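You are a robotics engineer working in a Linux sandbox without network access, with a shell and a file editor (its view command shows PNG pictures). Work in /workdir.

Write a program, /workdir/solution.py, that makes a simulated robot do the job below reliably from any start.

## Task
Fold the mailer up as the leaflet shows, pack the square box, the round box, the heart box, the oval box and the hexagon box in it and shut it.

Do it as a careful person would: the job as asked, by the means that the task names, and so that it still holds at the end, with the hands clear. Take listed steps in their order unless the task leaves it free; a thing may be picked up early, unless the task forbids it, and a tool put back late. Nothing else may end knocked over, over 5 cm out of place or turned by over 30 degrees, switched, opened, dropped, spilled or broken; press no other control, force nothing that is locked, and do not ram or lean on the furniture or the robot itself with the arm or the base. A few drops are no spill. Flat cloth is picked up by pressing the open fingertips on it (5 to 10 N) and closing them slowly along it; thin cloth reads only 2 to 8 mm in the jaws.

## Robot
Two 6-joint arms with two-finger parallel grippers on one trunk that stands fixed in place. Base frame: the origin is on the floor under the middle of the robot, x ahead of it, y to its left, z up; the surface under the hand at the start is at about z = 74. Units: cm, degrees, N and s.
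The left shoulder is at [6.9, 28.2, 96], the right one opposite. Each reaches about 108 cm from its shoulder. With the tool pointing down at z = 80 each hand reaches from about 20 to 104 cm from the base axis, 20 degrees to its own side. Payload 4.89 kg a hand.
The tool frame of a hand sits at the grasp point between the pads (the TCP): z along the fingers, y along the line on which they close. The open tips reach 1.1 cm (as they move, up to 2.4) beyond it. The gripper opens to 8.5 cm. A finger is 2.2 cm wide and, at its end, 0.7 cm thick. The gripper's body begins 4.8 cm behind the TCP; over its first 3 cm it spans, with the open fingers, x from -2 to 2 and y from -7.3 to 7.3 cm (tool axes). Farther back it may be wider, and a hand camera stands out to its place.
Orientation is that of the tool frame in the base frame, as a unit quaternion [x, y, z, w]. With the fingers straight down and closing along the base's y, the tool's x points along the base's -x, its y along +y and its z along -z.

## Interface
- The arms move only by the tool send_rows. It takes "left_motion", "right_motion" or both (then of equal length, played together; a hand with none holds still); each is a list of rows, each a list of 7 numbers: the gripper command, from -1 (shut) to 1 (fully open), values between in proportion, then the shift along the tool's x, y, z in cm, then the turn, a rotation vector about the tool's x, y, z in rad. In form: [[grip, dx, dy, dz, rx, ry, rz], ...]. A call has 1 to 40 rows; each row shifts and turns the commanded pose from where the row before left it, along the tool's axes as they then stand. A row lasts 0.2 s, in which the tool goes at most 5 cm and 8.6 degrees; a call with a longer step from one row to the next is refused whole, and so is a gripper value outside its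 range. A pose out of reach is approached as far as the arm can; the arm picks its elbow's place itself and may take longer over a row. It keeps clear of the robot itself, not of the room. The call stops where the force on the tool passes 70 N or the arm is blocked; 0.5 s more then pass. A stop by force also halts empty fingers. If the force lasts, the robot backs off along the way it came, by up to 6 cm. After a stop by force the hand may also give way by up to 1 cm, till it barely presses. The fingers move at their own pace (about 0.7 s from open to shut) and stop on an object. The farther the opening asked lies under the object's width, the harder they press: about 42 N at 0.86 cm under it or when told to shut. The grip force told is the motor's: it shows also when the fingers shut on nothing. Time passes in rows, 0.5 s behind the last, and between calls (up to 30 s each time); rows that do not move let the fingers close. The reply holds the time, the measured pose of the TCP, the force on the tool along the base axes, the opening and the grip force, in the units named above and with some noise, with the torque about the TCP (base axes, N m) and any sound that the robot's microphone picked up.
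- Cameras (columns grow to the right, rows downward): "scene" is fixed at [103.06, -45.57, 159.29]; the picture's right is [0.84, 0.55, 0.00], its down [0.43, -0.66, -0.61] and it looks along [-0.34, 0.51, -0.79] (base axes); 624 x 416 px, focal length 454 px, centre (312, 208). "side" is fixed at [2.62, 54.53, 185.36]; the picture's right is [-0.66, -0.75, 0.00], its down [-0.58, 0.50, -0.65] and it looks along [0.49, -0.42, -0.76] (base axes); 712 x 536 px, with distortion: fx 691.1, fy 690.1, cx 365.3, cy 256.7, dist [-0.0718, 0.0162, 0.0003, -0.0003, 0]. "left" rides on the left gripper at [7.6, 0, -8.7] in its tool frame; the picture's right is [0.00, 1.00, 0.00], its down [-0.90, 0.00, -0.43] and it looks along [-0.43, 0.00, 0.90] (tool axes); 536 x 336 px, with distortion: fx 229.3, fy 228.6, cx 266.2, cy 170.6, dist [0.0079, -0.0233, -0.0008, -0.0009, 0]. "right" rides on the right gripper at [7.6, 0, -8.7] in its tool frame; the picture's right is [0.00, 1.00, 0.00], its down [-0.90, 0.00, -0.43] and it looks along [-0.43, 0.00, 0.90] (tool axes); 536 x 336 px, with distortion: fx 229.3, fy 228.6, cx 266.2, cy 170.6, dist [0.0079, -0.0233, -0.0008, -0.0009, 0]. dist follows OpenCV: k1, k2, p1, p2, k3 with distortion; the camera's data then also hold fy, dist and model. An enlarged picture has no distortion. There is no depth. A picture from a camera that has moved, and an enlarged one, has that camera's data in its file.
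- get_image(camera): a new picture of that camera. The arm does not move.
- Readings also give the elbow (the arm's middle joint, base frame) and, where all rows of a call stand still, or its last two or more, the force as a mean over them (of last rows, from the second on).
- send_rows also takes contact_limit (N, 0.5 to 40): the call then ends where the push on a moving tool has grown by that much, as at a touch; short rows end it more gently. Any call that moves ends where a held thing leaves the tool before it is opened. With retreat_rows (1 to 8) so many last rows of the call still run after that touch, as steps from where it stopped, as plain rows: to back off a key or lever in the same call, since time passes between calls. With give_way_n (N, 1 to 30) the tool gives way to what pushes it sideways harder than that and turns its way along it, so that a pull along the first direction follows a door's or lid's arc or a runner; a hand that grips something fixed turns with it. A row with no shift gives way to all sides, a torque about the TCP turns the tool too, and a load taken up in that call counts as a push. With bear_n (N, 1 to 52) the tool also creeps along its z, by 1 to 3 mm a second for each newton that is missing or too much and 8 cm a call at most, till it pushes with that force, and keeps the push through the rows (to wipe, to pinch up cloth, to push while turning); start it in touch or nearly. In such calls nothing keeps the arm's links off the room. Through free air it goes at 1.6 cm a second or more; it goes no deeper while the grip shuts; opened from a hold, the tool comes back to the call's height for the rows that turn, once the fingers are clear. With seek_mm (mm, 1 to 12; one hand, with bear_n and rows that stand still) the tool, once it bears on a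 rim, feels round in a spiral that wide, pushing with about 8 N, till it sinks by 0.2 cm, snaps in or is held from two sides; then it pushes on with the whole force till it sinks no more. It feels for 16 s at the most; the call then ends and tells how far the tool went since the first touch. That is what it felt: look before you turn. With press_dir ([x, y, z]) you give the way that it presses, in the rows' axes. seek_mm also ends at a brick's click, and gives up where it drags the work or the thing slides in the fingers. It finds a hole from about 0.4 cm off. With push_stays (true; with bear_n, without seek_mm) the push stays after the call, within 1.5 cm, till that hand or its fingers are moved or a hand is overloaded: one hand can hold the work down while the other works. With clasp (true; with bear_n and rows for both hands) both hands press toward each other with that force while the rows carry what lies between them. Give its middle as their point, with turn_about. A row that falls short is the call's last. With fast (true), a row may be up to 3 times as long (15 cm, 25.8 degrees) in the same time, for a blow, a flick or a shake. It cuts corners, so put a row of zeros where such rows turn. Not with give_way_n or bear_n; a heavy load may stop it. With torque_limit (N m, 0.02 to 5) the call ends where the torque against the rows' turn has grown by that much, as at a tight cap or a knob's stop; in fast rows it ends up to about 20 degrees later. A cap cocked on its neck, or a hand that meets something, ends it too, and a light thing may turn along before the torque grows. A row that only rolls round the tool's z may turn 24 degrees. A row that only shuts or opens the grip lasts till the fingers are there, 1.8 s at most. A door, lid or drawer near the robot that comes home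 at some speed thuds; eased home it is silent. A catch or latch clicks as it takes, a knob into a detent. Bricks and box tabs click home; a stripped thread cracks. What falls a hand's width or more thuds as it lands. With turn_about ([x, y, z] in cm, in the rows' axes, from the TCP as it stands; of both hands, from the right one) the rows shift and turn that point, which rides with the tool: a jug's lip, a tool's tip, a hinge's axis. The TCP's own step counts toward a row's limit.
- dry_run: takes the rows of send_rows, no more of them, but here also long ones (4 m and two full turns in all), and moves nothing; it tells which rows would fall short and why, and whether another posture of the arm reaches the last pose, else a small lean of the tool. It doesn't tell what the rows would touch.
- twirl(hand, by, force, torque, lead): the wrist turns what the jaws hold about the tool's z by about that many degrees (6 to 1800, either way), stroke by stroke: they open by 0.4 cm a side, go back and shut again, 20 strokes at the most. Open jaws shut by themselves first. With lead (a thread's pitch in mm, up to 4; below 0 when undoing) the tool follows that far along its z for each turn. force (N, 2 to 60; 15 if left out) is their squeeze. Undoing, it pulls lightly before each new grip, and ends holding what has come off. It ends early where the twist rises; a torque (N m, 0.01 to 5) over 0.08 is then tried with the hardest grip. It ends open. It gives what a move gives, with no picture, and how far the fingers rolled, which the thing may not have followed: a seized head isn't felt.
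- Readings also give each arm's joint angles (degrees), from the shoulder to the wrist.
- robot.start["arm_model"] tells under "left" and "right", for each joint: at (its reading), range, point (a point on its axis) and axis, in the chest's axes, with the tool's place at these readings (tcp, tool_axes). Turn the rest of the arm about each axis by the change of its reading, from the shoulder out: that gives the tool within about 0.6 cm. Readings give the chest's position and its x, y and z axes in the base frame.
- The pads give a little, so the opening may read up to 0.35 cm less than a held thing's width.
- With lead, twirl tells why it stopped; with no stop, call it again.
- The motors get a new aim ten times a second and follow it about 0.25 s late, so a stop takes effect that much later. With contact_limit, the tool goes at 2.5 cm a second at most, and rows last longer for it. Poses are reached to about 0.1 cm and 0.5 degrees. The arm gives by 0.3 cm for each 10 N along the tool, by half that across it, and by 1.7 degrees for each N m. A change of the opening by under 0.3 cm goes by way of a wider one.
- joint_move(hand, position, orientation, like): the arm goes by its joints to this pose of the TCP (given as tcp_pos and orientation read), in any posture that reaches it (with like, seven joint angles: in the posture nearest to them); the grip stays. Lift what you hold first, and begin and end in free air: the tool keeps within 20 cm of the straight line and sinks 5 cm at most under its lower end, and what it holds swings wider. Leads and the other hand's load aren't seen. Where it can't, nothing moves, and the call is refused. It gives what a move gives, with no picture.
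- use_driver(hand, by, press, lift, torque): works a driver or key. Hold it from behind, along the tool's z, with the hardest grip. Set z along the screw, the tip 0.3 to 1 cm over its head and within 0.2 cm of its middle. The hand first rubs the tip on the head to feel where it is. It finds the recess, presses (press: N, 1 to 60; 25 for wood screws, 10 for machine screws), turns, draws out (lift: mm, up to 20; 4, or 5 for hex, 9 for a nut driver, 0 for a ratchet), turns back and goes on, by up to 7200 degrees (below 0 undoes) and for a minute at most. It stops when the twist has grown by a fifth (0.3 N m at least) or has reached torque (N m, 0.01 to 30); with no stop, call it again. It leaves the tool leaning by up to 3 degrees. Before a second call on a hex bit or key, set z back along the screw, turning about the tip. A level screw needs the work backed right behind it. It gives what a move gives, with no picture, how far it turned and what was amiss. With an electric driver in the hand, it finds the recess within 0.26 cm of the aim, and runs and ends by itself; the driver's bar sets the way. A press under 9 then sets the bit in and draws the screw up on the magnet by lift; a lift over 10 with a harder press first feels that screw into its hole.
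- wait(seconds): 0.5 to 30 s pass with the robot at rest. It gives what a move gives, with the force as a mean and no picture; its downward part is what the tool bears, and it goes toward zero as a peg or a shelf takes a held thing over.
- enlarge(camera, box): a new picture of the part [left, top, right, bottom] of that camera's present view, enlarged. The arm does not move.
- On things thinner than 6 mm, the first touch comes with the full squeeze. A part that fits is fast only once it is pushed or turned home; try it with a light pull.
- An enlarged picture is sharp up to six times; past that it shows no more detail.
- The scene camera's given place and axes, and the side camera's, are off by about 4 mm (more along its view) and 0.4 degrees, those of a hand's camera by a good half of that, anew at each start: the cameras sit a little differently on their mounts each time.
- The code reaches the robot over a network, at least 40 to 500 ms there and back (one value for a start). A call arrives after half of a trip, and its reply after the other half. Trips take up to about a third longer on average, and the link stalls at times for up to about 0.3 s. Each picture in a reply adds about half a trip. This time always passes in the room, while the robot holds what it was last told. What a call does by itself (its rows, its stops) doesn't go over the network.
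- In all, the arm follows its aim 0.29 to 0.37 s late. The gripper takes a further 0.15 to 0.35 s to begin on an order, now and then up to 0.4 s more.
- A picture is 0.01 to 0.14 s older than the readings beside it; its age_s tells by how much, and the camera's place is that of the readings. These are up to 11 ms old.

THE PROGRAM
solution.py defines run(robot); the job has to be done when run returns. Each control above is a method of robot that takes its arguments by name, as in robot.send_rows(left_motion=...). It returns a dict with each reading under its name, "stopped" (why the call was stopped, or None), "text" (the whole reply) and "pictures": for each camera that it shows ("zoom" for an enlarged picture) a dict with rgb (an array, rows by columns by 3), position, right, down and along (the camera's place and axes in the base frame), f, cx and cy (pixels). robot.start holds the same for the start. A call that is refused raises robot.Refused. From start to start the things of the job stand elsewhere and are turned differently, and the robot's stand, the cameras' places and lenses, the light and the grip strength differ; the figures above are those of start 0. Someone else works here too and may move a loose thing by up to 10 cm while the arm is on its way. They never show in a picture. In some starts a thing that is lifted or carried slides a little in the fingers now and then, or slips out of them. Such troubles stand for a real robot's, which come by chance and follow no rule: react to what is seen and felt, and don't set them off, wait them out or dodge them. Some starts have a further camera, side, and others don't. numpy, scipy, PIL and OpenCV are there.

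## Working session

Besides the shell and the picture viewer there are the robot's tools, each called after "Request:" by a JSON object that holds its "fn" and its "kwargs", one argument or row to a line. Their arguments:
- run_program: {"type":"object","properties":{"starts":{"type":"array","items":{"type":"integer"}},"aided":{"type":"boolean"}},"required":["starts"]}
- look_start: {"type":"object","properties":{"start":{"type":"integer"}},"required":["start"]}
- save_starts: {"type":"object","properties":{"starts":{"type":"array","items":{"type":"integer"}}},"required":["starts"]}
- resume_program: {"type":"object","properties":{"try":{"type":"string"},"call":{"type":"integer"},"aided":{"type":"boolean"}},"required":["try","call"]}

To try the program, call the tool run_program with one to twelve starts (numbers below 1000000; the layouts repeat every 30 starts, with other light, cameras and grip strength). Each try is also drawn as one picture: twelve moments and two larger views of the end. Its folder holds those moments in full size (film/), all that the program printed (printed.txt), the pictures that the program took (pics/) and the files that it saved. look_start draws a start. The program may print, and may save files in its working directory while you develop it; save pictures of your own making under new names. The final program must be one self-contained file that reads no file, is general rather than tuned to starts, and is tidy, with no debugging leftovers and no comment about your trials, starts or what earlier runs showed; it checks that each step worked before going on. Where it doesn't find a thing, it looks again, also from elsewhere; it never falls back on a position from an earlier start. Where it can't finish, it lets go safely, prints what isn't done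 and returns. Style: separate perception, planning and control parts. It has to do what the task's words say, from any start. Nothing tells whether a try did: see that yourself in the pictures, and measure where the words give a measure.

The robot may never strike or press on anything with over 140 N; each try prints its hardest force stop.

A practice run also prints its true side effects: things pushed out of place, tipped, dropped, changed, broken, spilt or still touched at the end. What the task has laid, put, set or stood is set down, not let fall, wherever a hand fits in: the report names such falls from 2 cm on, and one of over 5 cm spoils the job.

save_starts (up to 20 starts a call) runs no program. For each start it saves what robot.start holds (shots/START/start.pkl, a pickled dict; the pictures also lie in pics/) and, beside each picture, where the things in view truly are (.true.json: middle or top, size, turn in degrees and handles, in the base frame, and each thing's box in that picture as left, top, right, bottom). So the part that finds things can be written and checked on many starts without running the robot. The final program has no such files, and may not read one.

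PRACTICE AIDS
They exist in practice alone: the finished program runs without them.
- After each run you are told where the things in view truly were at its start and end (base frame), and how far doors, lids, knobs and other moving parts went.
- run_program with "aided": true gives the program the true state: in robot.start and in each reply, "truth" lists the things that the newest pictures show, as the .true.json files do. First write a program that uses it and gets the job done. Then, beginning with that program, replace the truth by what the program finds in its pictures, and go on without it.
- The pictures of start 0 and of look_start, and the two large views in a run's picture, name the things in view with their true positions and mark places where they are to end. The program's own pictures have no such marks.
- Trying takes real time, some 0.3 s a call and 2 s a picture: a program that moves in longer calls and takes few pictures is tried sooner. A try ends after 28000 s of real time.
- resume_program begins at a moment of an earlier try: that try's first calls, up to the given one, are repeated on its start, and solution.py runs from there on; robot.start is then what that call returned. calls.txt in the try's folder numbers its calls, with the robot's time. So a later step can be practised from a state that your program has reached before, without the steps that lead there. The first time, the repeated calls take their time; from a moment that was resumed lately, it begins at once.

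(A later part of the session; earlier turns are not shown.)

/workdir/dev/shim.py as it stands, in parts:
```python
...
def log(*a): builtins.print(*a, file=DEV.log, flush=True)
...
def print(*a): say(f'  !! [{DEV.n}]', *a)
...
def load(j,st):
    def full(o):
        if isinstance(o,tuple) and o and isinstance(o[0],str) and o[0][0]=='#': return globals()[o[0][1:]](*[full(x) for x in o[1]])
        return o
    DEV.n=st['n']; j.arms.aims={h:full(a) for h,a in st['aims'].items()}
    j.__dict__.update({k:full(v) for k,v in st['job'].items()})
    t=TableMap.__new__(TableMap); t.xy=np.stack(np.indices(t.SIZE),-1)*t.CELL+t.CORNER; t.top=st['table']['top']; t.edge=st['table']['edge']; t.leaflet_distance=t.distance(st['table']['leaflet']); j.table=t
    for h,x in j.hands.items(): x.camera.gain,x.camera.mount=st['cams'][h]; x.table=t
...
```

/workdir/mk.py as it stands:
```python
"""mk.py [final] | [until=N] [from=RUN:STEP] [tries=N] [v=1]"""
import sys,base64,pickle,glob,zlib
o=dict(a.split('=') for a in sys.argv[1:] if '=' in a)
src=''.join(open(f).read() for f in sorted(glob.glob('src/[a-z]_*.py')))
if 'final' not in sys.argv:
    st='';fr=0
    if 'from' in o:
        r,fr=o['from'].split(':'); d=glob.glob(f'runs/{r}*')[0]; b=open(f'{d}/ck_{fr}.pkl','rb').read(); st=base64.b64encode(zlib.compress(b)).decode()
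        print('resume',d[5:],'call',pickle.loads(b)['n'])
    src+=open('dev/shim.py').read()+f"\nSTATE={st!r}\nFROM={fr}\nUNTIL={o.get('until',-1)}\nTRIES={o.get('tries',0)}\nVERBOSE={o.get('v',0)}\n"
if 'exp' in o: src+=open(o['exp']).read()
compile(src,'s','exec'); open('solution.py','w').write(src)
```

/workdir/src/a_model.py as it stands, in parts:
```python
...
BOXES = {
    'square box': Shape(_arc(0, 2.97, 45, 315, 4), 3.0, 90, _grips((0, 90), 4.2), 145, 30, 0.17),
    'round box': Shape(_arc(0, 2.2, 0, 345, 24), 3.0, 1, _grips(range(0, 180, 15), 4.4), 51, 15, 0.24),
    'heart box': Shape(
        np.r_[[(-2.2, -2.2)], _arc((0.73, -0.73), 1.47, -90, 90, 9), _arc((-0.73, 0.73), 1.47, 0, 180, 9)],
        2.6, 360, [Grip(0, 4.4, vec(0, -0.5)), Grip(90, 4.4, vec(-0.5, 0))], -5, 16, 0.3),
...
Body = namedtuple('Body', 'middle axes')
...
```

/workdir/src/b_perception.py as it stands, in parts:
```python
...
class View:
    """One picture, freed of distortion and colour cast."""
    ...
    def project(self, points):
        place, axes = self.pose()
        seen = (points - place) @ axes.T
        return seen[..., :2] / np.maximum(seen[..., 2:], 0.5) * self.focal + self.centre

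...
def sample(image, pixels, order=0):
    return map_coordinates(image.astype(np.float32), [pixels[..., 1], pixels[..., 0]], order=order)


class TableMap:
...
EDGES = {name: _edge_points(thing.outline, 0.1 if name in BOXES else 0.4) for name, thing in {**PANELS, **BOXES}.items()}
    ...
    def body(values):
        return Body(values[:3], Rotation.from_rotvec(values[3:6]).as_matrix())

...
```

```bash
cd /workdir && sed -n 1,400p src/e_job.py
```

```text
# =============================================================================
# The job
# =============================================================================

ENDS = {'near': -1, 'far': 1}
SIDES = [end + ' side' for end in ENDS]
EARS = [f'{end} {row} ear' for row in ('front', 'back') for end in ENDS]
WINGS = [end + ' wing' for end in ENDS]
COVER = ['back wall', 'lid']
TOWARD_ROBOT = -X

# After a hitch, the hinges that a step moves are measured anew.
Step = namedtuple('Step', 'title action hinges')


class Job:
    """The steps of the job, and what is known so far of the things on the table."""

    def __init__(self, robot):
        self.arms = Arms(robot)
        self.hands = {name: Hand(self.arms, name) for name in HANDS}
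        self.table = None
        self.frame = None       # of the mailer
        self.angles = {}        # of its creases; 0 if not named
        self.boxes = {}         # x, y and turn of each box
        self.packed = []
        self.upset = set()      # boxes that are lost or may have fallen over

    @property
    def lid_hand(self):
        return self.hands['right' if self.frame.mirrored else 'left']

    @property
    def front_hand(self):
        return self.hands['left' if self.frame.mirrored else 'right']

    @property
    def headroom(self):
        """The height at which fingertips pass over the mailer."""
        return 21 if self.angles.get('back wall', 0) > 15 else 9

    def nearer_hand(self, place):
        return self.hands[min(HANDS, key=lambda hand: np.linalg.norm(place - arm_base(hand)))]

    def tool(self, *args, **kwargs):
        return Tool(self.frame, *args, **kwargs)

    def rest_pose(self, hand):
        return Pose(vec(62, 42 * SIDE[hand.name], TABLE + 26), tool_axes(TOWARD_ROBOT), OPEN)

    def withdraw(self, *hands):
        travel_together({hand: self.rest_pose(hand) for hand in hands or self.hands.values()}, height=20)

    # ---- looking ------------------------------------------------------------

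    def view_from(self, hand, place, camera=TOWARD_ROBOT):
        hand.travel(within_reach(hand.name, Pose(vec(*place), tool_axes(camera), OPEN)), rest=1)
        return hand.look()

    def overviews(self):
        """Views of the whole table, a few at a time, from ever other places."""
        for x, y, z in ((70, 28, 40), (80, 38, 32), (60, 18, 45)):
            views = []
            for hand in self.hands.values():
                self.withdraw(*(other for other in self.hands.values() if other is not hand))
                views += [self.view_from(hand, (x, across * SIDE[hand.name], TABLE + z)) for across in (y, y - 24)]
            yield views

    def note_boxes(self, views, least=0.6):
        for name in BOXES:
            score, box = max((find_box(view, name, self.table) for view in views), key=lambda found: found[0])
            known = self.boxes.get(name)
            if score > least and (known is None or np.linalg.norm(box[:2] - known[:2]) > 1.5):
                self.boxes[name] = box

    def survey(self):
        views = []
        for more in self.overviews():
            views += more
            self.table = TableMap(views)
            self.frame = self.table.find_blank()
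            if self.frame is not None:
                self.note_boxes(views, 0.45)
                if len(self.boxes) == len(BOXES):
                    break
        if self.frame is None:
            raise Failure('the mailer is not to be seen')
        self.upset = set(BOXES) - set(self.boxes)
        self.frame = fit_mailer(views, self.frame, {})[0]
        self.table.mark_leaflet(self.frame)
        for hand in self.hands.values():
            hand.table = self.table
        self.calibrate()

    def calibrate(self):
        """Learn how the hand cameras sit from views of the flat blank from several sides."""
        middle, views = self.frame.world(BLANK_MIDDLE), []
        for hand in reversed(self.hands.values()):
            side = SIDE[hand.name]
            for camera, offset in (((-1, 0), (1, 0, 24)), ((0, side), (-2, 6 * side, 22)),
                                   ((-1, side), (-2, 12 * side, 18))):
                views.append(self.view_from(hand, middle + offset, camera))
            self.withdraw(hand)
        self.frame, _, share = fit_mailer(views, self.frame, {}, calibrate=True)
        if share < 0.7:
            for hand in self.hands.values():
                hand.camera.mount[:] = 0
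            raise Hitch('the mailer is not where it was')

    def look_pose(self, hand, shy=0):
        """From here a hand sees the mailer; with `shy`, from farther out, beside the other hand."""
        y, camera = (-5 - shy, -Y) if hand is self.front_hand else (21 + shy / 2, Y)
        return within_reach(hand.name, self.tool(camera).at((0, y, 19), OPEN))

    def fit(self, views, hinges=(), guess=None):
        """Update the mailer's frame and these hinges; False if it isn't where it is thought to be."""
        guess = guess or self.frame
        frame, angles, share = fit_mailer(views, guess, self.angles)
        if hinges:
            frame = frame if share > 0.35 else guess
            for name in hinges:
                angles = rough_angles(views, frame, angles, name)
            frame, angles, share = fit_mailer(views, frame, angles, hinges)
        if share < 0.5:
            return False
        self.frame, self.angles = frame, angles
        return True

    def inspect(self, hinges=()):
        """Look at the mailer with both hands, and search for it if it has gone."""
        searches = self.overviews()
        while True:
            hands = self.front_hand, self.lid_hand
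            travel_together({hand: self.look_pose(hand) for hand in hands}, self.headroom)
            views = [hand.look() for hand in hands]
            if self.fit(views, hinges) or self.fit(views, hinges, rough_frame(views, self.frame, self.angles)):
                self.note_boxes(views)
                return
            views = next(searches, None)
            if views is None:
                raise Failure('the mailer is not to be seen')
            self.withdraw()
            self.fit(views, hinges, rough_frame(views, self.frame, self.angles))
            self.note_boxes(views)

    def clamp(self, holder, spot, force, lean=25, toward=None):
        """Hold the mailer down with one hand and make sure with the other that it lies as thought."""
        looker = self.lid_hand if holder is self.front_hand else self.front_hand
        looker.travel(self.look_pose(looker, shy=7))
        toward = toward or (0, 1 if holder is self.lid_hand else -1)
        holder.press(self.tool(toward, lean), spot, force)
        before, view = self.frame, looker.look()
        if not self.fit([view]) or np.any(np.abs(self.frame.pose - before.pose) > (1, 1, 4)):
            raise Hitch('the mailer has moved')
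        self.note_boxes([view])
        if self.boxes_near(self.mailer_area(), 5):
            raise Hitch('a box is in the way')

    # ---- making room --------------------------------------------------------

    def mailer_area(self):
        return self.table.paint(panel_polygons(self.frame, self.angles))

    def boxes_near(self, area, distance):
        room = self.table.distance(area)
        return [name for name, box in self.boxes.items()
                if name not in self.packed and self.table.read(room, box) < distance]

    def settle(self):
        """Have the mailer lie at the work place, with no box close to it."""
        for _ in range(8):
            goal = work_place(self.table, self.frame)
            miss = goal.pose - self.frame.pose
            in_place = np.all(np.abs(miss) < ((2.5, 3, 8) if self.packed else (1.2, 2, 4)))
            swept = swept_area(self.table, self.frame, self.frame if in_place else goal)
            final = self.table.paint(panel_polygons(self.frame if in_place else goal, self.angles))
            crowd = set() if in_place else set(self.boxes_near(swept, 4.7))
            if self.angles.get('flap', 0) < 60:
                crowd.update(self.boxes_near(final, 5.8))
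            if in_place and not crowd:
                return
            for name in sorted(crowd):
                self.move_box(name, swept)
            if not crowd:
                flat = max(self.angles.get(name, 0) for name in SIDES) < 60
                (self.slide_blank if flat else self.slide_tray)(goal)
                self.frame = goal
            self.inspect()
        raise Failure('the mailer does not get to the work place')

    def slide_blank(self, goal):
        """Slide the flat blank over the table, caged between two fingertips."""
        hands = self.front_hand, self.lid_hand
        diagonal = min((-1, 1), key=lambda diagonal: max(
            posture(hand.name, pose).stretch for hand, pose in zip(hands, cage(self.frame, diagonal))))

        def move(frames, z, gap, **options):
            ways = zip(*(cage(frame, diagonal, z, gap) for frame in frames))
            return self.arms.move({hand.name: way for hand, way in zip(hands, ways)}, **options)

        travel_together(dict(zip(hands, cage(self.frame, diagonal, 5, 0.7))))
        if move([self.frame], 0.8, 0.7, step=0.5, touch=7):
            raise Blocked('something is in the way of the fingers')
        move([self.frame], -0.3, 0.7, step=0.4, rest=1)
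        move([self.frame], -0.3, -0.1, step=0.3)
        move(map(goal.at, np.linspace(self.frame.pose, goal.pose, 12)), -0.3, -0.1, step=0.7, swing=2)
        move([goal], -0.1, 0.6, step=0.3)
        move([goal], 8, 0.6)

    def slide_tray(self, goal):
        """Slide the mailer by a side that stands."""
        hand, across = self.front_hand, -1 if self.angles['near side'] > 60 else 1

        def pinch(frame, z, opening=None):
            return Tool(frame, -Y).at((across * (FLOOR_X + 0.15), 0, z), opening)

        self.clear_way(hand)
        hand.travel(pinch(self.frame, 6, 1.9), self.headroom)
        hand.lower(pinch(self.frame, 3.1))
        hand.jaws(SHUT)
        hand.move(*[pinch(goal.at(pose), 3.1) for pose in np.linspace(self.frame.pose, goal.pose, 6)],
                  step=0.6, swing=2)
        hand.jaws(1.5)
        hand.move(pinch(goal, 9))

    # ---- folding ------------------------------------------------------------

    def raise_sides(self):
        hand = self.front_hand
        self.clamp(self.lid_hand, (0, 5.5), 40)
        for name, outward in zip(SIDES, (-X, X)):
            if self.angles.get(name, 0) < 70:
                hinge = FLOOR_X * outward
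                if self.angles.get(name, 0) < 15:
                    pry(hand, self.tool(TOWARD_ROBOT, 8, -Y, lead=-outward), hinge + 2 * Y, outward, 4.1, 14, 42)
                else:
                    hand.travel(self.tool(TOWARD_ROBOT, lead=-outward).at(hinge + 4.8 * outward + 0.5 * Z, SHUT))
                fold(hand, self.tool(TOWARD_ROBOT, 30, -Y, lead=-outward), hinge, outward, 4.1, 160, 8)
                self.angles[name] = 88
                self.angles.update({name.replace('side', row + ' ear'): -20 for row in ('front', 'back')})
        self.inspect(SIDES + EARS)
        if min(self.angles[name] for name in SIDES) < 70:
            raise Hitch('a side does not stand')

    def fold_ear(self, hand, across, along):
        """Swing the ear at one corner round its upright crease."""
        tool, hinge = self.tool(along * Y, 15), vec(9.65 * across, 6.85 * along, 1.9)

        def at(angle, offset=0):
            length = vec(-across * sind(angle), along * cosd(angle), 0)
            normal = vec(across * cosd(angle), along * sind(angle), 0)
            contact = np.r_[-np.clip(3 * tool.direction(normal)[:2], -1, 1) * (FINGER, 0.85), TIP]
            return tool.at(hinge + 3.7 * length + 0.15 * normal + offset, SHUT, contact)

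        hand.travel(at(-55, 4 * Z))
        hand.lower(at(-55))
        hand.move(*map(at, np.linspace(-50, 140, 20)), step=1, rest=20)
        hand.move(*map(at, np.linspace(140, 65, 5)), at(65, 7 * Z), step=1.5)

    def fold_ears(self):
        for row, along, hand, holder, spot, force in (
                ('front', -1, self.front_hand, self.lid_hand, (0, 3), 25),
                ('back', 1, self.lid_hand, self.front_hand, (0, -3), 25)):
            names = {f'{end} {row} ear': across for end, across in ENDS.items()}
            if min(self.angles.get(name, 0) for name in names) < 55:
                self.clamp(holder, spot, force)
            for name, across in names.items():
                if self.angles.get(name, 0) < 55:
                    self.fold_ear(hand, across, along)
                    self.angles[name] = 80
        self.inspect(SIDES + EARS)
        if min(self.angles[name] for name in EARS) < 55:
            raise Hitch('an ear is not folded in')

    def crease_inner_wall(self):
        """Break the double crease while the front wall still lies flat, so that it rolls over later."""
        hand = self.front_hand
        self.clamp(self.lid_hand, (0, -8.3), 40, lean=35)
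        pry(hand, self.tool(-Y, 2, lead=Y), ROLL_Y * Y, -Y, 4.3, 16, 48)

        def at(r, z, lean):
            return self.tool(-Y, lean, lead=Y).at((0, ROLL_Y - r, z))

        hand.move(at(4.2, 0.15, 3), at(3.8, 0.3, 8), at(3, 0.9, 20), at(2, 1.8, 25), at(0.7, 2.9, 25),
                  step=0.5, rest=10)
        hand.move(at(2.2, 2.2, 20), at(5, 2, 0), at(5, 9, 0), step=1.5)
        self.angles.update(FRONT_CREASED)

    def straighten_sides(self):
        hand = self.front_hand
        for outward in (-X, X):
            tool = self.tool(TOWARD_ROBOT, 30, -Y, lead=-outward)
            outside, inside = (tool.at(reach * outward + (0, -1, 2.8), SHUT) for reach in (11, 9))
            hand.travel(outside)
            hand.move(inside, step=0.5, rest=4)
            hand.move(outside)

    def raise_front_wall(self):
        hand = self.front_hand

        def at(r, z, lean):
            return self.tool(-Y, lean, lead=Y).at((0, -FLOOR_Y - r, z), SHUT)

        def round_foot(angle, r):
            return at(r * cosd(angle), r * sind(angle), 25)

        def round_top(angle):
            return at(0.15 * cosd(angle) - 3.1 * sind(angle), 4.25 + 3.1 * cosd(angle) + 0.15 * sind(angle),
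                      25 - angle / 6)

        hand.travel(at(9.45, 1, 0))
        hand.move(at(7.2, 1.1, 25), round_foot(20, 7), round_foot(35, 6.9), step=0.5)
        hand.move(*[round_foot(angle, 6.9) for angle in (45, 60, 75)], round_foot(89, 7), step=0.7, rest=2)
        hand.move(*map(round_top, (15, 30, 45, 60, 70)), step=0.7, rest=15)
        hand.move(round_top(30), round_foot(75, 7.3), round_foot(55, 9), round_foot(50, 14), step=1.5)
        self.angles.update(FRONT_RAISED)

    def roll_front_wall(self):
        """Come down astride the wall and pinch it, which brings its tabs over their slots."""
        hand = self.front_hand

        def astride(y, z, lean, gap, toward=-Y):
            tool = self.tool(TOWARD_ROBOT, lean, toward)
            return tool.at((-5.5, y, z), None, vec(0, -tool.direction(Y)[1].round() * gap / 2, tip_length(gap)))

        hand.travel(astride(-16, 9, 45, 3.4)._replace(opening=3.4))
        hand.move(astride(-14, 4.2, 45, 3.4))
        hand.move(*[astride(y, z, lean, 3.4) for y, z, lean in (
            (-10, 4.2, 45), (-7.5, 3.7, 45), (-7.4, 3.4, 30), (-7.35, 3, 15), (-7.35, 2.3, 0))],
            step=0.4, swing=2.5, rest=2)
        self.angles.update(FRONT_SPRUNG)
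        hand.move(astride(-7.7, 2.3, 0, 3.4))
        hand.jaws(2.5)
        hand.move(astride(-7.35, 1.2, 15, 2.5, TOWARD_ROBOT), step=0.4, swing=3, rest=2)
        hand.move(astride(-7.35, 1.1, 15, 1.6, TOWARD_ROBOT))
        hand.jaws(SHUT)
        for z in (1.2, 1.6, 2.0):       # tabs that dig into the floor come free as the pinch rises
            hand.move(astride(-7.35, z, 15, 0.95, TOWARD_ROBOT), step=0.2, rest=5)
            if 0.6 < hand.pose.opening < 1.15:
                return
        raise Hitch('the front wall is not rolled over')

    def lock_front_wall(self):
        """Press on the rolled wall and ease the pinch, so that the tabs click home."""
        pincher, presser = self.front_hand, self.lid_hand
        on_top = partial(self.tool(Y, 20).at, opening=SHUT, contact=TIP * Z)
        presser.travel(on_top((6, -6.7, 6)), rest=2)
        for force, opening in ((42, 0.7), (55, 1.1)):
            for _ in range(4):
                if presser.force[2] < force - 4 and presser.aim.place[2] > TABLE + 3.6:
                    presser.move(raised(presser.aim, (presser.force[2] - force) / 24), step=0.5, rest=2)
            pincher.move(Pose(opening=opening), rest=10)
        presser.move(on_top((6, -6.7, 6)), on_top((6, -3, 10)), step=1.5)
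        pincher.jaws(5)
        pincher.move(raised(pincher.aim, 9))

    def fold_front(self):
        if self.angles.get('front wall', 0) < 20 and self.angles.get('inner wall', 0) < 10:
            self.crease_inner_wall()
            self.lid_hand.press(self.tool(Y, 25), (0, 3.5), 30)
        else:
            self.clamp(self.lid_hand, (0, 3.5), 30)
        if self.angles['front wall'] < 80:
            self.straighten_sides()
        if self.angles['front wall'] < 20:
            self.arms.clicks = 0
            self.raise_front_wall()
        self.roll_front_wall()
        self.lock_front_wall()
        self.angles.update({name: 90 for name in SIDES + [end + ' front ear' for end in ENDS]})
        self.inspect(['front wall'])
        if self.arms.clicks < 2 or self.angles['front wall'] < 80:
            raise Hitch('the tabs have not clicked home')

    def fold_tuck(self):
        """Fold the wings and the flap.  The flap is left a little short: its spring holds the lid shut."""
        hand = self.lid_hand
        self.clamp(self.front_hand, (0, 14), 40, lean=30)
        for name, outward, angle in zip(WINGS, (-X, X), (170, 164)):
            if self.angles.get(name, 0) < 85:
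                hinge = LID_X * outward + 17.5 * Y
                if self.angles.get(name, 0) < 15:
                    pry(hand, self.tool(TOWARD_ROBOT, 8, Y, lead=-outward), hinge, outward, TUCK, 14, 45)
                else:
                    hand.travel(self.tool(TOWARD_ROBOT, lead=-outward).at(hinge + 4 * outward + 0.5 * Z, SHUT))
                fold(hand, self.tool(TOWARD_ROBOT, 30, Y, lead=-outward), hinge + 2 * Y, outward, TUCK, angle, 8)
                self.angles[name] = 95
        if self.angles.get('flap', 0) < 15:
            pry(hand, self.tool(Y, 2, lead=-Y), FLAP_Y * Y, Y, TUCK, 17, 48)
            fold(hand, self.tool(Y, 3, lead=-Y), FLAP_Y * Y, Y, TUCK, 138, 4)
            self.angles['flap'] = 82
        self.inspect(WINGS + ['flap'])
        if min(self.angles[name] for name in WINGS + ['flap']) < 60:
            raise Hitch('the wings and the flap do not stand')

    # ---- packing ------------------------------------------------------------

    def obstacles(self, name):
```

```bash
cd /workdir && sed -n 400,745p src/e_job.py; cat tmp2.py; cat dev/shim.py
```

```text
    def obstacles(self, name):
        others = {other: box for other, box in self.boxes.items() if other != name}
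        return Obstacles(self.table, self.frame, self.angles, others)

    def search_box(self, name):
        self.boxes.pop(name, None)
        for views in self.overviews():
            self.note_boxes(views, 0.45)
            if name in self.boxes:
                self.withdraw()
                return
        raise Failure(f'the {name} is not to be seen')

    def examine(self, name):
        """Look at a box from all sides, to see how it lies."""
        for _ in range(3):
            if name not in self.boxes:
                self.search_box(name)
            place = vec(*self.boxes[name][:2], TABLE + self.headroom + 2)
            hand = self.nearer_hand(place)
            self.clear_way(hand)
            views = []
            for pose in poses_around(hand.name, place, self.obstacles(name)):
                hand.travel(pose, rest=1)
                views.append(hand.look())
            score, body = find_body(views, name, self.table)
            if score < 0.5:
                del self.boxes[name]
                continue
            self.boxes[name] = vec(*body.middle[:2], heading(body.axes[:, 0]))
            if np.linalg.norm((body.middle - place)[:2]) < 4:
                if stands(name, body):
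                    self.upset.discard(name)
                return body
        raise Hitch(f'the {name} is not seen clearly')

    def plan_parking(self, name, body, choices, keep_clear):
        obstacles = self.obstacles(name)
        if keep_clear is None:
            keep_clear = self.mailer_area()
        others = {other: box for other, box in self.boxes.items() if other != name}
        for holds in choices:
            for grasp in ranked_grasps(name, body, holds, obstacles)[:12]:
                goal = parking_pose(grasp, self.table, keep_clear, others, obstacles)
                if goal is not None:
                    return grasp, goal, False
        raise Blocked(f'no grasp of the {name} is within reach')

    def plan_move(self, name, keep_clear):
        """A grasp, the pose at which to let go and whether that is in the mailer.

        A box that cannot go straight into its cell is parked first, as is one that is only in the way.
        """
        box, obstacles = self.boxes[name], self.obstacles(name)
        body = standing(name, box)
        if keep_clear is None:
            for grasp in ranked_grasps(name, body, standing_holds(name, box, (0, -10, 10, -20, 20)), obstacles):
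                goal = cell_pose(grasp, name, self.frame, obstacles)
                if goal is not None:
                    return grasp, goal, True
        skews = (0, -20, 20, -40, 40) if BOXES[name].period > 1 else (0,)
        return self.plan_parking(name, body, [standing_holds(name, box, (0, -12, 12, -24, 24)),
                                              standing_holds(name, box, (-50, -42, -30, 0, 30, 42, 50), skews)],
                                 keep_clear)

    def approach(self, name, keep_clear):
        """Hover over a box until it is seen just where the grasp expects it; returns the plan."""
        for _ in range(4):
            if name in self.upset:
                body = self.examine(name)
                if not stands(name, body):
                    return self.plan_parking(name, body, [righting_holds(name, body)], keep_clear)
            expected = self.boxes[name]
            hand = self.hover(self.plan_move(name, keep_clear)[0], OPEN)
            score, box = find_box(hand.look(), name, self.table)
            if score > 0.7 and np.linalg.norm(box[:2] - expected[:2]) < 2:
                self.boxes[name] = box
                return self.plan_move(name, keep_clear)
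            if score < 0.7:
                score, box = find_box(self.view_from(hand, (*expected[:2], TABLE + 24)), name, self.table)
            if score > 0.5:
                self.boxes[name] = box
            else:
                self.search_box(name)
            if score < 0.8:
                self.upset.add(name)
        raise Hitch(f'the {name} is not seen clearly')

    def hover(self, grasp, opening):
        hand = self.hands[grasp.hand]
        self.clear_way(hand)
        pose = backed(grasp.pose, HOVER)._replace(opening=opening)
        hand.travel(pose, height=9 if np.linalg.norm(pose.place - hand.aim.place) > 3 else 0, rest=1)
        return hand

    def clear_way(self, hand):
        other, = (other for other in self.hands.values() if other is not hand)
        if np.linalg.norm(other.aim.place - self.rest_pose(other).place) > 1:
            self.withdraw(other)

    def move_box(self, name, keep_clear=None):
        """Take a box to its cell, or else to a free spot; True if it went to its cell."""
        try:
            grasp, goal, packing = self.approach(name, keep_clear)
            was_upright = name not in self.upset
            self.upset.add(name)
            hand = self.pick(name, grasp)
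        except Blocked:
            if self.angles.get('front wall', 0) < 80 or name not in self.boxes_near(self.mailer_area(), 0.5):
                raise
            self.draw_out(name)
            return False
        self.carry(hand, raised(goal, 5.4))
        if packing and mismatch(hand.look(), self.frame, self.angles, self.table) > 0.03:
            self.carry(hand, within_reach(hand.name, Pose(self.frame.world((0, 0, 17)), goal.axes)))
            goal = self.fit([hand.look()]) and cell_pose(grasp, name, self.frame, self.obstacles(name))
            if not goal:
                raise Hitch('the mailer has moved')
            self.carry(hand, raised(goal, 5.4))
        self.set_down(hand, goal)
        if was_upright:
            self.upset.remove(name)
        shift = goal.axes @ grasp.pose.axes.T
        place = goal.place + shift @ (grasp.foot - grasp.pose.place)
        self.boxes[name] = vec(*place[:2], self.boxes[name][2] + heading(shift[:, 0]))
        return packing

    def draw_out(self, name):
        """Draw a box out of a corner of the mailer with the fingertips on its top."""
        self.upset.add(name)
        self.withdraw()
        place = self.frame.local([*self.boxes[name][:2], TABLE])
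        spot, shift = way_out(self.frame, place, self.obstacles(name))
        holder, hand, side = (self.front_hand, self.lid_hand, Y) if spot[1] < 0 else (self.lid_hand, self.front_hand, -Y)
        holder.press(self.tool(-side, 25), spot[:2], 35, spot[2])
        hand.travel(self.tool(side).at(place + 7 * Z, SHUT))
        hand.trim()
        if hand.move(raised(hand.aim, -5), step=0.3, touch=4):
            hand.move(raised(hand.aim, -0.15), rest=2)
            hand.move(Pose(hand.aim.place + self.frame.axes @ shift), step=0.3)
        self.inspect()

    def pick(self, name, grasp):
        hand = self.hover(grasp, grasp.pose.opening)
        hand.move(backed(grasp.pose, 4))
        hand.lower(grasp.pose)
        if not hand.grip(grasp.span, grasp.hold.width - 0.8):
            raise Hitch(f'the {name} is not in the jaws')
        self.arms.carrying = grasp
        if name in self.boxes_near(self.mailer_area(), 3.5):
            self.carry(hand, raised(grasp.pose, 5.4))
            if mismatch(hand.look(), self.frame, self.angles, self.table) > 0.12:
                raise Hitch('the mailer has come up with the box')
        return hand

    def carry(self, hand, goal):
        start = raised(hand.aim, max(0, goal.place[2] - hand.aim.place[2]))
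        hand.move(start, step=1.5)
        hand.move(*route(hand.name, start, goal._replace(opening=None), 0, self.table), step=3, rest=1)
        if not hand.holding:
            raise Hitch('the box has slipped out of the fingers')

    def set_down(self, hand, goal):
        hand.move(raised(goal, -0.4)._replace(opening=None), step=0.3, touch=4)
        if hand.pose.place[2] > goal.place[2] + 1.4:
            raise Hitch('the box does not go all the way down')
        hand.jaws(hand.pose.opening + 0.7)
        self.arms.carrying = None
        hand.move(raised(hand.aim, 7), step=1.5)

    def stands_in_cell(self, name):
        if name in self.upset:
            self.examine(name)
        offset = self.frame.local([*self.boxes[name][:2], 0])[:2] - CELLS[name][:2]
        return name not in self.upset and np.linalg.norm(offset) < 1

    def pack(self, names):
        """Bring those of the boxes to their cells that are not there yet, and see that all stand well."""
        for name in names:
            if name not in self.packed:
                if not any(self.move_box(name) for _ in range(6)):
                    raise Failure(f'the {name} cannot be brought to its place')
                self.packed.append(name)
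        hand = min(self.hands.values(), key=lambda hand: np.linalg.norm(hand.aim.place - self.frame.origin))
        view = self.view_from(hand, self.frame.world((3, 2, 22)))
        if not self.fit([view]):
            raise Hitch('the mailer has moved')
        for name in names:
            score, box = find_box(view, name, self.table, CARD)
            if score > 0.5:
                self.boxes[name] = box
            if score < 0.5 or not self.stands_in_cell(name):
                self.upset.add(name)
        self.packed = [name for name in names if self.stands_in_cell(name)]
        if self.packed != names:
            raise Hitch('a box does not stand in its place')

    # ---- shutting -----------------------------------------------------------

    def raise_back_wall(self):
        """Lift the lid by its near wing until the back wall stands, and let the crease set."""
        if self.angles.get('back wall', 0) > 30:
            return
        hand = self.lid_hand
        self.clamp(self.front_hand, FREE_CELL, 40, lean=30, toward=(0.4, -1))

        def pinch(wall, lid, back=0, up=0):
            y = FLOOR_Y + WALL * cosd(wall) + 3.63 * cosd(lid) - 2.25 * sind(lid)
            z = CARD / 2 + WALL * sind(wall) + 3.63 * sind(lid) + 2.25 * cosd(lid)
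            x, _, along = (self.frame.axes @ turn(X, lid - 43) @ turn(Y, 5) @ tool_axes(-Y)).T
            place = self.frame.world((-8.5, y + back, z + up)) - (TIP - 1) * along
            return Pose(place, np.c_[x, np.cross(along, x), along])

        now = self.angles.get('back wall', 0)
        hand.travel(pinch(now, now, 3.1, 7.6)._replace(opening=2.5))
        hand.move(pinch(now, now, 1.7, 4.1))
        hand.lower(pinch(now, now))
        hand.jaws(SHUT)
        if not 0.1 < hand.pose.opening < 0.7:
            raise Hitch('the wing is not in the jaws')
        self.angles['back wall'] = 44
        hand.move(*[pinch(*angles) for angles in np.linspace((now, now), (96, 60), 13)[1:]],
                  step=0.5, swing=4, rest=40)
        hand.move(*[pinch(angle, 58) for angle in (80, 65, 50)], step=1, rest=2)
        hand.jaws(2.5)
        hand.pause(0.5)
        self.arms.resync(hand.name)
        self.front_hand.travel(self.look_pose(self.front_hand, shy=7))
        hand.move(*[Pose(hand.aim.place + self.frame.axes @ offset) for offset in ((0, -2.5, 4), (-6, 0, 14))])
        hand.travel(self.tool(TOWARD_ROBOT).at((-14, 18, 26), SHUT), height=20)
        self.inspect(COVER)
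        if self.angles['back wall'] <= 30:
            raise Hitch('the back wall does not stay up')

    def guide_flap(self, y):
        """Set a fingertip on the front wall, its edge at y.  It holds the mailer and leads the flap."""
        guide, tool = self.front_hand, self.tool(-Y, 12, lead=Y)
        guide.move(tool.at((0, y, 5)), step=0.4, rest=1)
        guide.move(tool.at((0, y, 4.1)), step=0.5, rest=2)

    def shut_lid(self):
        """Push the lid over, tuck its flap in behind the front wall and press until the creases have set."""
        guide, hand = self.front_hand, self.lid_hand
        guide_tool, tool = self.tool(-Y, 12, lead=Y), self.tool(Y, 35, lead=-Y)

        def behind(foot, r, angle, gap=0.15):
            point = (0, FLOOR_Y + r * cosd(angle) + gap * sind(angle), foot + r * sind(angle) - gap * cosd(angle))
            return tool.at(point, SHUT)

        def on_wall(angle, r=9.5):
            return behind(CARD / 2, WALL + r, angle)

        def on_lid(angle, gap=0.15):
            return behind(CARD / 2 + WALL, 9.5, angle, gap)

        def push(*angles):
            for angle in angles:
                hand.move(on_lid(angle), step=0.7, rest=2)
                if hand.force[2] > 20:
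                    hand.move(*map(on_lid, np.linspace(angle, 115, 8)), tool.at((0, 12, 22)), step=1)
                    raise Hitch('the lid jams')

        guide.travel(guide_tool.at((0, -6.8, 5.6), SHUT))
        guide.trim()
        self.guide_flap(-6.8)
        hand.travel(tool.at((0, 27, 22), SHUT), height=20)
        hand.move(on_wall(25, 13), rest=2)
        hand.move(on_wall(36, 12.5), on_wall(50, 11.5), *map(on_wall, (65, 78, 90)),
                  *map(on_lid, range(98, 151, 8)), step=1, rest=2)
        push(154, 159)
        guide.move(guide_tool.at((0, -6.8, 5)), step=0.5)
        self.guide_flap(-5.8)
        push(164, 167, 170)
        guide.move(guide_tool.at((0, -6.2, 4.9)), guide_tool.at((0, -7.5, 5)), guide_tool.at((0, -14, 10)), step=1.5)
        push(173, 176, 178)
        hand.move(on_lid(180, -0.2), step=0.4, rest=2)
        self.arms.robot.wait(seconds=30)
        hand.move(on_lid(175), on_lid(165), step=0.3, rest=2)
        hand.move(tool.at((0, 12, 22)), step=2)
        self.angles.update({'back wall': 88, 'lid': 90, 'flap': 88})
        self.inspect(COVER)
        if self.angles['back wall'] + self.angles['lid'] < 168:
            raise Hitch('the lid does not stay shut')

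    # ---- the whole ----------------------------------------------------------

    def steps(self):
        yield Step('find the things', self.survey, None)
        yield Step('raise the sides', self.raise_sides, SIDES + EARS)
        yield Step('fold the ears in', self.fold_ears, SIDES + EARS)
        yield Step('fold the front wall over', self.fold_front, ['front wall'])
        yield Step('fold the wings and the flap', self.fold_tuck, WINGS + ['flap'])
        for count, name in enumerate(BOXES, 1):
            yield Step(f'pack the {name}', partial(self.pack, list(BOXES)[:count]), [])
        yield Step('raise the back wall', self.raise_back_wall, COVER)
        yield Step('shut the lid', self.shut_lid, COVER)

    def let_go(self):
        """Put down what is held, and lift both hands out of the work."""
        grasp = self.arms.carrying
        if grasp is not None:
            hand = self.hands[grasp.hand]
            hand.pause(0.5)
            with suppress(Hitch):
                if hand.holding:
                    self.carry(hand, raised(grasp.pose, 5.4))
                    self.set_down(hand, grasp.pose)
            self.arms.carrying = None
        for hand in sorted(self.hands.values(), key=lambda hand: hand.force[2]):
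            with suppress(Hitch):
                if 0.1 < hand.pose.opening < 6:
                    hand.jaws(hand.pose.opening + 1.5)
                hand.move(raised(hand.aim, max(0, TABLE + 13 - hand.aim.place[2])), step=1.5, rest=2)
            self.arms.resync(hand.name)

    def persist(self, step, tries=5):
        for attempt in range(tries):
            try:
                if attempt:
                    self.let_go()
                if step.hinges is not None:
                    if attempt:
                        self.inspect(step.hinges)
                    self.settle()
                return step.action()
            except Hitch as hitch:
                print(f'{step.title}: {hitch}')
        raise Failure(f'no success in {tries} tries')


def run(robot):
    job = Job(robot)
    steps = list(job.steps())
    try:
        while steps:
            job.persist(steps[0])
            steps.pop(0)
    except (Failure, robot.Refused) as failure:
        print(f'Stopped: {failure}.  Not done: {", ".join(step.title for step in steps)}.')
        job.let_go()
    with suppress(Hitch):
        job.withdraw()
from tb import *
from tb import _right_way_round
def lines(view, body, curves, k):
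    pixels = view.project(np.array(curves) @ body.axes.T + body.middle)
    colours = np.stack([sample(channel, pixels, 1) for channel in cv2.split(view.rgb)], -1)
    ground = (colours[:-2*k] + colours[2*k:]) / 2
    return np.linalg.norm(np.median((colours[k:-k] - ground) / ground.max(-1,keepdims=True), axis=1), axis=-1)
D=[]
for i,(d,n,name,vs,b,tilt) in enumerate(pickle.load(open('dev/bodies2.pkl','rb'))):
    V=[]
    for x in vs:
        v=View.__new__(View); v.__dict__.update(x); v.rgb=v.rgb.astype(np.float32); v.pose=lambda p=x['pose']:p; V.append(v)
    D.append((i,name,V,Body(*b),tilt))
for k,sc in ((2,np.linspace(.54,.9,13)),(3,np.linspace(.51,.93,15))):
  R={}
  for i,name,V,b,tilt in D:
    (ring,_,outward),h,up=EDGES[name],BOXES[name].height,b.axes[2]
    if abs(up[2])>.6 and tilt is not None:
        c=[s*ring+np.sign(up[2])*h/2*Z for s in sc]
        R.setdefault((tilt<90,name[:5]),[]).append(np.mean([lines(v,b,c,k).max() for v in V]))
  for key in sorted(R): a=np.sort(R[key])*1000; print(k,key,len(a),(a[:6] if key[0] else a[-6:]).astype(int))
out=[]
for i,name,V,b,tilt in D:
    (ring,_,outward),h,up=EDGES[name],BOXES[name].height,b.axes[2]
    if abs(up[2])<=.6:
        s=sum(lines(v,b,[ring[outward@up>.5]+p*h*Z for p in np.linspace(-.38,.38,20)],3) for v in V)
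        out.append(f"{i}{name[:2]}:{s.argmax()}({s[7:].max()/s[:7].max():.1f})")
print(' '.join(out))


# ---------------- dev shim ----------------
import pickle, base64, zlib, time, traceback, builtins, copy
np.set_printoptions(precision=2, suppress=True, linewidth=220)
class DEV: n=0; truth=None; log=None; job=None; rows=[]; looks=[]; stage=''; t=0
def log(*a): builtins.print(*a, file=DEV.log, flush=True)
def say(*a): builtins.print(*a); log(*a)
def print(*a): say(f'  !! [{DEV.n}]', *a)
def short(n): return ''.join(w[0] for w in n.split()[1:])
def tstate(T):
    j=DEV.job; out=' '.join(sorted(short(t['name'])+'='+str(round(t['now'])) for t in T if 'now' in t))
    for t in T:
        if t['name']=='mailer' and j.frame is not None:
            out+=f" dM={np.array(t['centre'][:2])-j.frame.pose[:2]} {(t['yaw']-j.frame.pose[2]+90)%180-90:.1f}"
    return out
class Spy:
    def __init__(s,r): s.r=r; s.start=r.start; s.Refused=r.Refused
    def __getattr__(s,k):
        def f(**kw):
            DEV.n+=1; r=getattr(s.r,k)(**kw); DEV.t=r.get('t',DEV.t)
            if r.get('truth'): DEV.truth=r['truth']
            if k=='get_image':
                DEV.pic=r['pictures'][kw['camera']]
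            if k=='send_rows':
                j=DEV.job; fr=j.frame or Frame(0,0,0)
                msg=[l[:240] for l in r['text'].split('\n') if not l.startswith(('left_','right_','t:','chest','stops so far','left joints allow','right joints allow'))]
                for h in HANDS:
                    if h+'_motion' in kw or (VERBOSE>1 and np.linalg.norm(r[h+'_wrist_force'])>3) or np.linalg.norm(vec(*r[h+'_tcp_pos'])-DEV.last.get(h,0))>.25:
                        p=DEV.last[h]=vec(*r[h+'_tcp_pos']); log(f"[{DEV.n}] {r['t']:.0f} {h[0]}{len(kw.get(h+'_motion',[]))} p={fr.local(p)} e={(p-j.arms.aims[h].place)@fr.axes} F={vec(*r[h+'_wrist_force'])@fr.axes} o={r[h+'_opening']}/{r[h+'_gripper_force']:.0f}",*msg)
                if msg and not all(('held thing' in m or 'click' in m or 'contact_limit' in m or 'touch' in m or 'as was asked' in m) for m in msg): builtins.print(f'  [{DEV.n}]',*msg)
                if DEV.watch: watch()
                DEV.rows.append((DEV.n,DEV.stage,DEV.buf)); DEV.buf=[]
            return r
        return f
DEV.buf=[]; DEV.last={}; DEV.watch=None
def watch():
    r=DEV.job.arms.robot.r; T={}
    for cam in ('scene','side','left','right'):
        if cam not in DEV.cams: continue
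        T.update({t['name']:t for t in r.get_image(camera=cam).get('truth') or []}); DEV.n+=1
        got={short(k):t for k,t in T.items() if 'now' in t}
        if all(w in got for w in DEV.watch): break
    m=T.get('mailer'); fr=DEV.job.frame
    log('        W',' '.join(f"{w}={got[w]['now']:.0f}" for w in DEV.watch if w in got),*([fr.local(m['centre']),round((m['yaw']-fr.pose[2]+90)%180-90,1)] if m else []))
def zoom(p,half=8,cam='scene'):
    c=DEV.cams[cam]; q=(DEV.job.frame.world(p)-c['position'])@np.array([c['right'],c['down'],c['along']]).T; u,v,h=q[0]/q[2]*c['f']+c['cx'],q[1]/q[2]*c['f']+c['cy'],half/q[2]*c['f']
    DEV.job.arms.robot.enlarge(camera=cam,box=[int(u-h),int(v-h*.7),int(u+h),int(v+h*.7)])
_row=Arms._row
def row(s,h,p): DEV.buf.append((h,tuple(p))); return _row(s,h,p)
Arms._row=row
_look=Hand.look
def look(s):
    v=_look(s); j=DEV.job; p=dict(DEV.pic); p['rgb']=cv2.imencode('.png',np.asarray(p['rgb']))[1].tobytes(); v.n=DEV.n
    DEV.looks.append(dict(n=DEV.n,stage=DEV.stage,hand=s.name,pic=p,open=s.pose.opening>8.2,truth=DEV.truth,mount=s.camera.mount.copy(),gain=s.camera.gain,
        frame=None if j.frame is None else (j.frame.pose.copy(),j.frame.mirrored),angles=dict(j.angles)))
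    v.truth=DEV.truth or []
    return v
Hand.look=look
_fm=fit_mailer
def fit_mailer(views,frame,angles,free=(),**kw):
    f,a,q=_fm(views,frame,angles,free,**kw); j=DEV.job; old=j.frame; j.frame=f
    T=list({t['name']:t for v in views for t in v.truth}.values())
    log(f'   FIT {[v.n for v in views]} q={q:.2f} {f.pose} d={f.pose-frame.pose}',{k:round(float(a[k])) for k in free},'|',tstate(T)); j.frame=old
    return f,a,q
_mm=mismatch
def mismatch(*a):
    r=_mm(*a); log(f'   MISMATCH {r:.3f}'); return r
_fb=find_box
def find_box(view,name,*a):
    r=_fb(view,name,*a); t={t['name']:t for t in view.truth}.get(name)
    if r[1] is not None and r[0]>.4: log(f'   BOX {view.n} {name} {r[0]:.2f} {r[1]}',*([r[1][:2]-t['centre'][:2],round((r[1][2]-t['yaw'])%BOXES[name].period),t['tilt']] if t else []))
    return r
_fy=find_body
def find_body(views,name,*a):
    r=_fy(views,name,*a); t={t['name']:t for v in views for t in v.truth}.get(name)
    if r[1] is not None: log(f'   BODY {[v.n for v in views]} {name} {r[0]:.2f} {DEV.job.frame.local(r[1].middle)} top={r[1].axes[:,2]}',*([r[1].middle-t['centre'],t['tilt']] if t else []))
    return r
def save(name):
    j=DEV.job; r,rd=j.arms.robot,j.arms.reading; j.arms.robot=j.arms.reading=None
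    def plain(o):
        if isinstance(o,(Pose,Grasp)): return ('#'+type(o).__name__,[plain(x) for x in o])
        if isinstance(o,Frame): return ('#Frame',[*o.pose,o.mirrored])
        return o
    st=dict(n=DEV.n,aims={h:plain(a) for h,a in j.arms.aims.items()},cams={h:(x.camera.gain,x.camera.mount) for h,x in j.hands.items()},
        job={k:plain(v) for k,v in j.__dict__.items() if k not in('arms','hands','table')},
        table=None if j.table is None else dict(top=j.table.top,edge=j.table.edge,leaflet=j.table.leaflet_distance==0))
    j.arms.robot,j.arms.reading=r,rd
    pickle.dump(st,open(f'ck_{name}.pkl','wb'))
def load(j,st):
    def full(o):
        if isinstance(o,tuple) and o and isinstance(o[0],str) and o[0][0]=='#': return globals()[o[0][1:]](*[full(x) for x in o[1]])
        return o
    DEV.n=st['n']; j.arms.aims={h:full(a) for h,a in st['aims'].items()}
    j.__dict__.update({k:full(v) for k,v in st['job'].items()})
    t=TableMap.__new__(TableMap); t.xy=np.stack(np.indices(t.SIZE),-1)*t.CELL+t.CORNER; t.top=st['table']['top']; t.edge=st['table']['edge']; t.leaflet_distance=t.distance(st['table']['leaflet']); j.table=t
    for h,x in j.hands.items(): x.camera.gain,x.camera.mount=st['cams'][h]; x.table=t
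def run(robot):
    DEV.log=open('log.txt','w'); spy=Spy(robot); job=DEV.job=Job(spy); steps=list(job.steps()); i0=0; t0=time.process_time()
    DEV.cams=robot.start.get('pictures') or {}
    if 'scene' not in DEV.cams and 'EXP' in globals(): DEV.cams=dict.fromkeys(HANDS)|robot.get_image(camera='scene')['pictures']; DEV.n+=1
    if STATE: load(job,pickle.loads(zlib.decompress(base64.b64decode(STATE)))); i0=FROM
    try:
        for i,step in list(enumerate(steps))[i0:]:
            title=step.title
            save(i); DEV.stage=title; log(f'==== {i} {title} (call {DEV.n})')
            job.persist(step,**({'tries':TRIES} if TRIES else {}))
            if VERBOSE or i==len(steps)-1: say(f'{i} {title}: call {DEV.n} t={DEV.t:.0f}',tstate(DEV.truth or []))
            if i==UNTIL: save(i+1); break
        else: job.withdraw()
    except Exception as e:
        say('FAILED in',DEV.stage,'call',DEV.n,repr(e) if isinstance(e,Failure) else traceback.format_exc()[-900:])
    finally:
        pickle.dump(dict(rows=DEV.rows,looks=DEV.looks),open('dev.pkl','wb')); say('cpu',round(time.process_time()-t0),'t',DEV.t)
```

```bash
cd /workdir && cp -r src src_bak2 && cat tb.py | head -30 && cat > tmp3.py <<'E'
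from tb import *
def colours(view, body, curves):
    pixels = view.project(np.array(curves) @ body.axes.T + body.middle)
    return np.stack([sample(channel, pixels, 1) for channel in cv2.split(view.rgb)], -1)
def old(c):
    ground = np.median(c, axis=0)
    return np.median(np.linalg.norm(c - ground, axis=-1) / np.linalg.norm(ground, axis=-1), axis=1)
def new(c,k):
    ground = (c[:-2*k] + c[2*k:]) / 2
    return np.linalg.norm(np.median((c[k:-k] - ground) / ground.max(-1,keepdims=True), axis=1), axis=-1)
def new2(c,k):
    ground = (c[:-2*k] + c[2*k:]) / 2
    return np.median(np.linalg.norm((c[k:-k] - ground) / ground.max(-1,keepdims=True), axis=-1), axis=-1)
D=[]
for i,(d,n,name,vs,b,tilt) in enumerate(pickle.load(open('dev/bodies2.pkl','rb'))):
    V=[]
    for x in vs:
        v=View.__new__(View); v.__dict__.update(x); v.rgb=v.rgb.astype(np.float32); v.pose=lambda p=x['pose']:p; V.append(v)
    D.append((i,name,V,Body(*b),tilt))
R={}
for i,name,V,b,tilt in D:
    (ring,_,outward),h,up=EDGES[name],BOXES[name].height,b.axes[2]
    if abs(up[2])>.6 and tilt is not None:
        f=lambda sc:[colours(v,b,[s*ring+np.sign(up[2])*h/2*Z for s in sc]) for v in V]
        o=[old(c).max() for c in f(np.linspace(.6,.86,9))]
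        n2=[new(c,2).max() for c in f(np.linspace(.54,.9,13))]
        n3=[new2(c,3).max() for c in f(np.linspace(.51,.93,15))]
        n4=[new2(c,2).max() for c in f(np.linspace(.54,.9,13))]
        for key,val in dict(old_med=np.median(o),old_mean=np.mean(o),old_max=max(o),n2_max=max(n2),n3_mean=np.mean(n3),n3_med=np.median(n3),n4_mean=np.mean(n4)).items():
            R.setdefault((key,tilt<90),[]).append((val*1000,i,name[:2]))
for key in sorted(R):
    a=sorted(R[key]); print(key,len(a),' '.join(f'{v:.0f}({i}{n})' for v,i,n in (a[:6] if key[1] else a[-6:])))
E
python3 mk.py final && python3 tmp3.py
```

```text
import pickle,glob,sys,time
exec(''.join(open(f).read() for f in('src/a_model.py','src/b_perception.py')))
np.set_printoptions(precision=2,suppress=True,linewidth=200)
def views(d):
    D=pickle.load(open(d+'/dev.pkl','rb')); out=[]
    for L in D['looks']:
        c=Camera(L['hand']); c.gain=L['gain']; c.mount=[x for x in D['looks'] if x['hand']==L['hand']][-1]['mount'].copy(); p=dict(L['pic']); p['rgb']=cv2.imdecode(np.frombuffer(p['rgb'],np.uint8),1)
        v=View(c,p,L['open']); v.L=L; v.n=L['n']; v.raw=p['rgb']; v.T={t['name']:t for t in L['truth'] or []}; out.append(v)
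    return out
def table(d):
    st=pickle.load(open(sorted(glob.glob(d+'/ck_[1-9]*.pkl'))[0],'rb'))['table']; t=TableMap.__new__(TableMap); t.top=st['top']; t.edge=st['edge']; t.leaflet_distance=t.distance(st['leaflet']); t.xy=np.stack(np.indices(t.SIZE),-1)*t.CELL+t.CORNER; return t
if __name__=='__main__':
  R={}
  for d in sys.argv[1:]:
    tm=table(d)
    for v in views(d):
        for b in BOXES:
            t=time.time(); s,p=find_box(v,b,tm)
            if s>.45:
                if b not in v.T: print('ghost?',d,v.n,b,round(s,2),p); continue
                T=v.T[b]; P=BOXES[b].period; dist=np.linalg.norm(v.pose()[0]-T['centre']); e=turn(Z,-p[2])[:2,:2]@(p[:2]-T['centre'][:2]) if b[2]=='a' and b[0]=='h' else p[:2]-T['centre'][:2]
                R.setdefault((b,dist<24),[]).append([s,*e,(p[2]-T['yaw']+P/2)%P-P/2,time.time()-t])
  for k in sorted(R):
    a=np.array(R[k]); print(k,len(a),'med',np.median(a,0),'p5',np.percentile(a,5,0),'p95',np.percentile(a,95,0))
('n2_max', False) 10 14(33ro) 15(134ro) 17(35he) 19(7he) 23(43ro) 31(40ro)
('n2_max', True) 87 11(15he) 17(121he) 20(107he) 21(99ro) 26(136ro) 26(124he)
('n3_mean', False) 10 36(33ro) 36(59he) 44(35he) 45(7he) 49(43ro) 51(40ro)
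('n3_mean', True) 87 50(15he) 51(136ro) 55(99ro) 65(17ro) 66(117sq) 68(49he)
('n3_med', False) 10 35(134ro) 36(59he) 41(35he) 42(40ro) 44(7he) 45(43ro)
('n3_med', True) 87 36(15he) 43(136ro) 51(99ro) 65(117sq) 68(49he) 69(17ro)
('n4_mean', False) 10 13(134ro) 14(33ro) 16(40ro) 17(35he) 18(7he) 18(43ro)
('n4_mean', True) 87 22(136ro) 27(99ro) 28(15he) 31(17ro) 34(117sq) 38(49he)
('old_max', False) 10 27(134ro) 28(59he) 32(40ro) 37(20sq) 41(43ro) 65(8sq)
('old_max', True) 87 32(99ro) 39(136ro) 41(17ro) 57(49he) 65(119ro) 66(81he)
('old_mean', False) 10 16(134ro) 17(43ro) 19(20sq) 19(40ro) 21(7he) 24(8sq)
('old_mean', True) 87 24(136ro) 26(99ro) 28(17ro) 46(128he) 48(52ro) 48(85ro)
('old_med', False) 10 13(59he) 14(35he) 14(134ro) 16(20sq) 20(40ro) 23(7he)
('old_med', True) 87 22(136ro) 25(99ro) 27(17ro) 41(85ro) 43(128he) 46(88ro)
```

```bash
cd /workdir && cat >> tmp3.py <<'E'
print()
for fn,k,lv,cut in ((new,3,np.linspace(-.38,.38,20),7),(new2,3,np.linspace(-.38,.38,20),7),(new2,2,np.linspace(-.35,.35,18),7),(new2,2,np.linspace(-.36,.36,14),5)):
  out=[]
  for i,name,V,b,tilt in D:
    (ring,_,outward),h,up=EDGES[name],BOXES[name].height,b.axes[2]
    if abs(up[2])<=.6:
        s=sum(fn(colours(v,b,[ring[outward@up>.5]+p*h*Z for p in lv]),k) for v in V)
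        out.append((s[cut:].max()/s[:cut].max(),i,name[:2]))
  print(fn.__name__,k,len(lv),len(out),' '.join(f'{r:.2f}({i}{n})' for r,i,n in sorted(out,key=lambda t:abs(np.log(t[0])))[:7]),'| flipped:',[(i,n) for r,i,n in out if r<1])
E
python3 tmp3.py | tail -4
```

```text
new 3 20 55 1.08(138he) 1.11(150he) 1.14(151he) 1.31(34he) 1.53(13he) 1.74(44ro) 1.74(53he) | flipped: [(133, 'ro')]
new2 3 20 55 1.08(138he) 1.10(150he) 1.30(151he) 1.51(34he) 1.57(3he) 1.57(36ov) 1.67(13he) | flipped: [(133, 'ro')]
new2 2 18 55 1.14(151he) 1.29(138he) 1.33(150he) 1.41(34he) 1.65(3he) 1.65(32ro) 1.76(25he) | flipped: [(133, 'ro')]
new2 2 14 55 1.23(138he) 1.24(150he) 1.40(151he) 1.62(34he) 1.64(3he) 1.66(36ov) 1.76(72he) | flipped: [(133, 'ro')]
```

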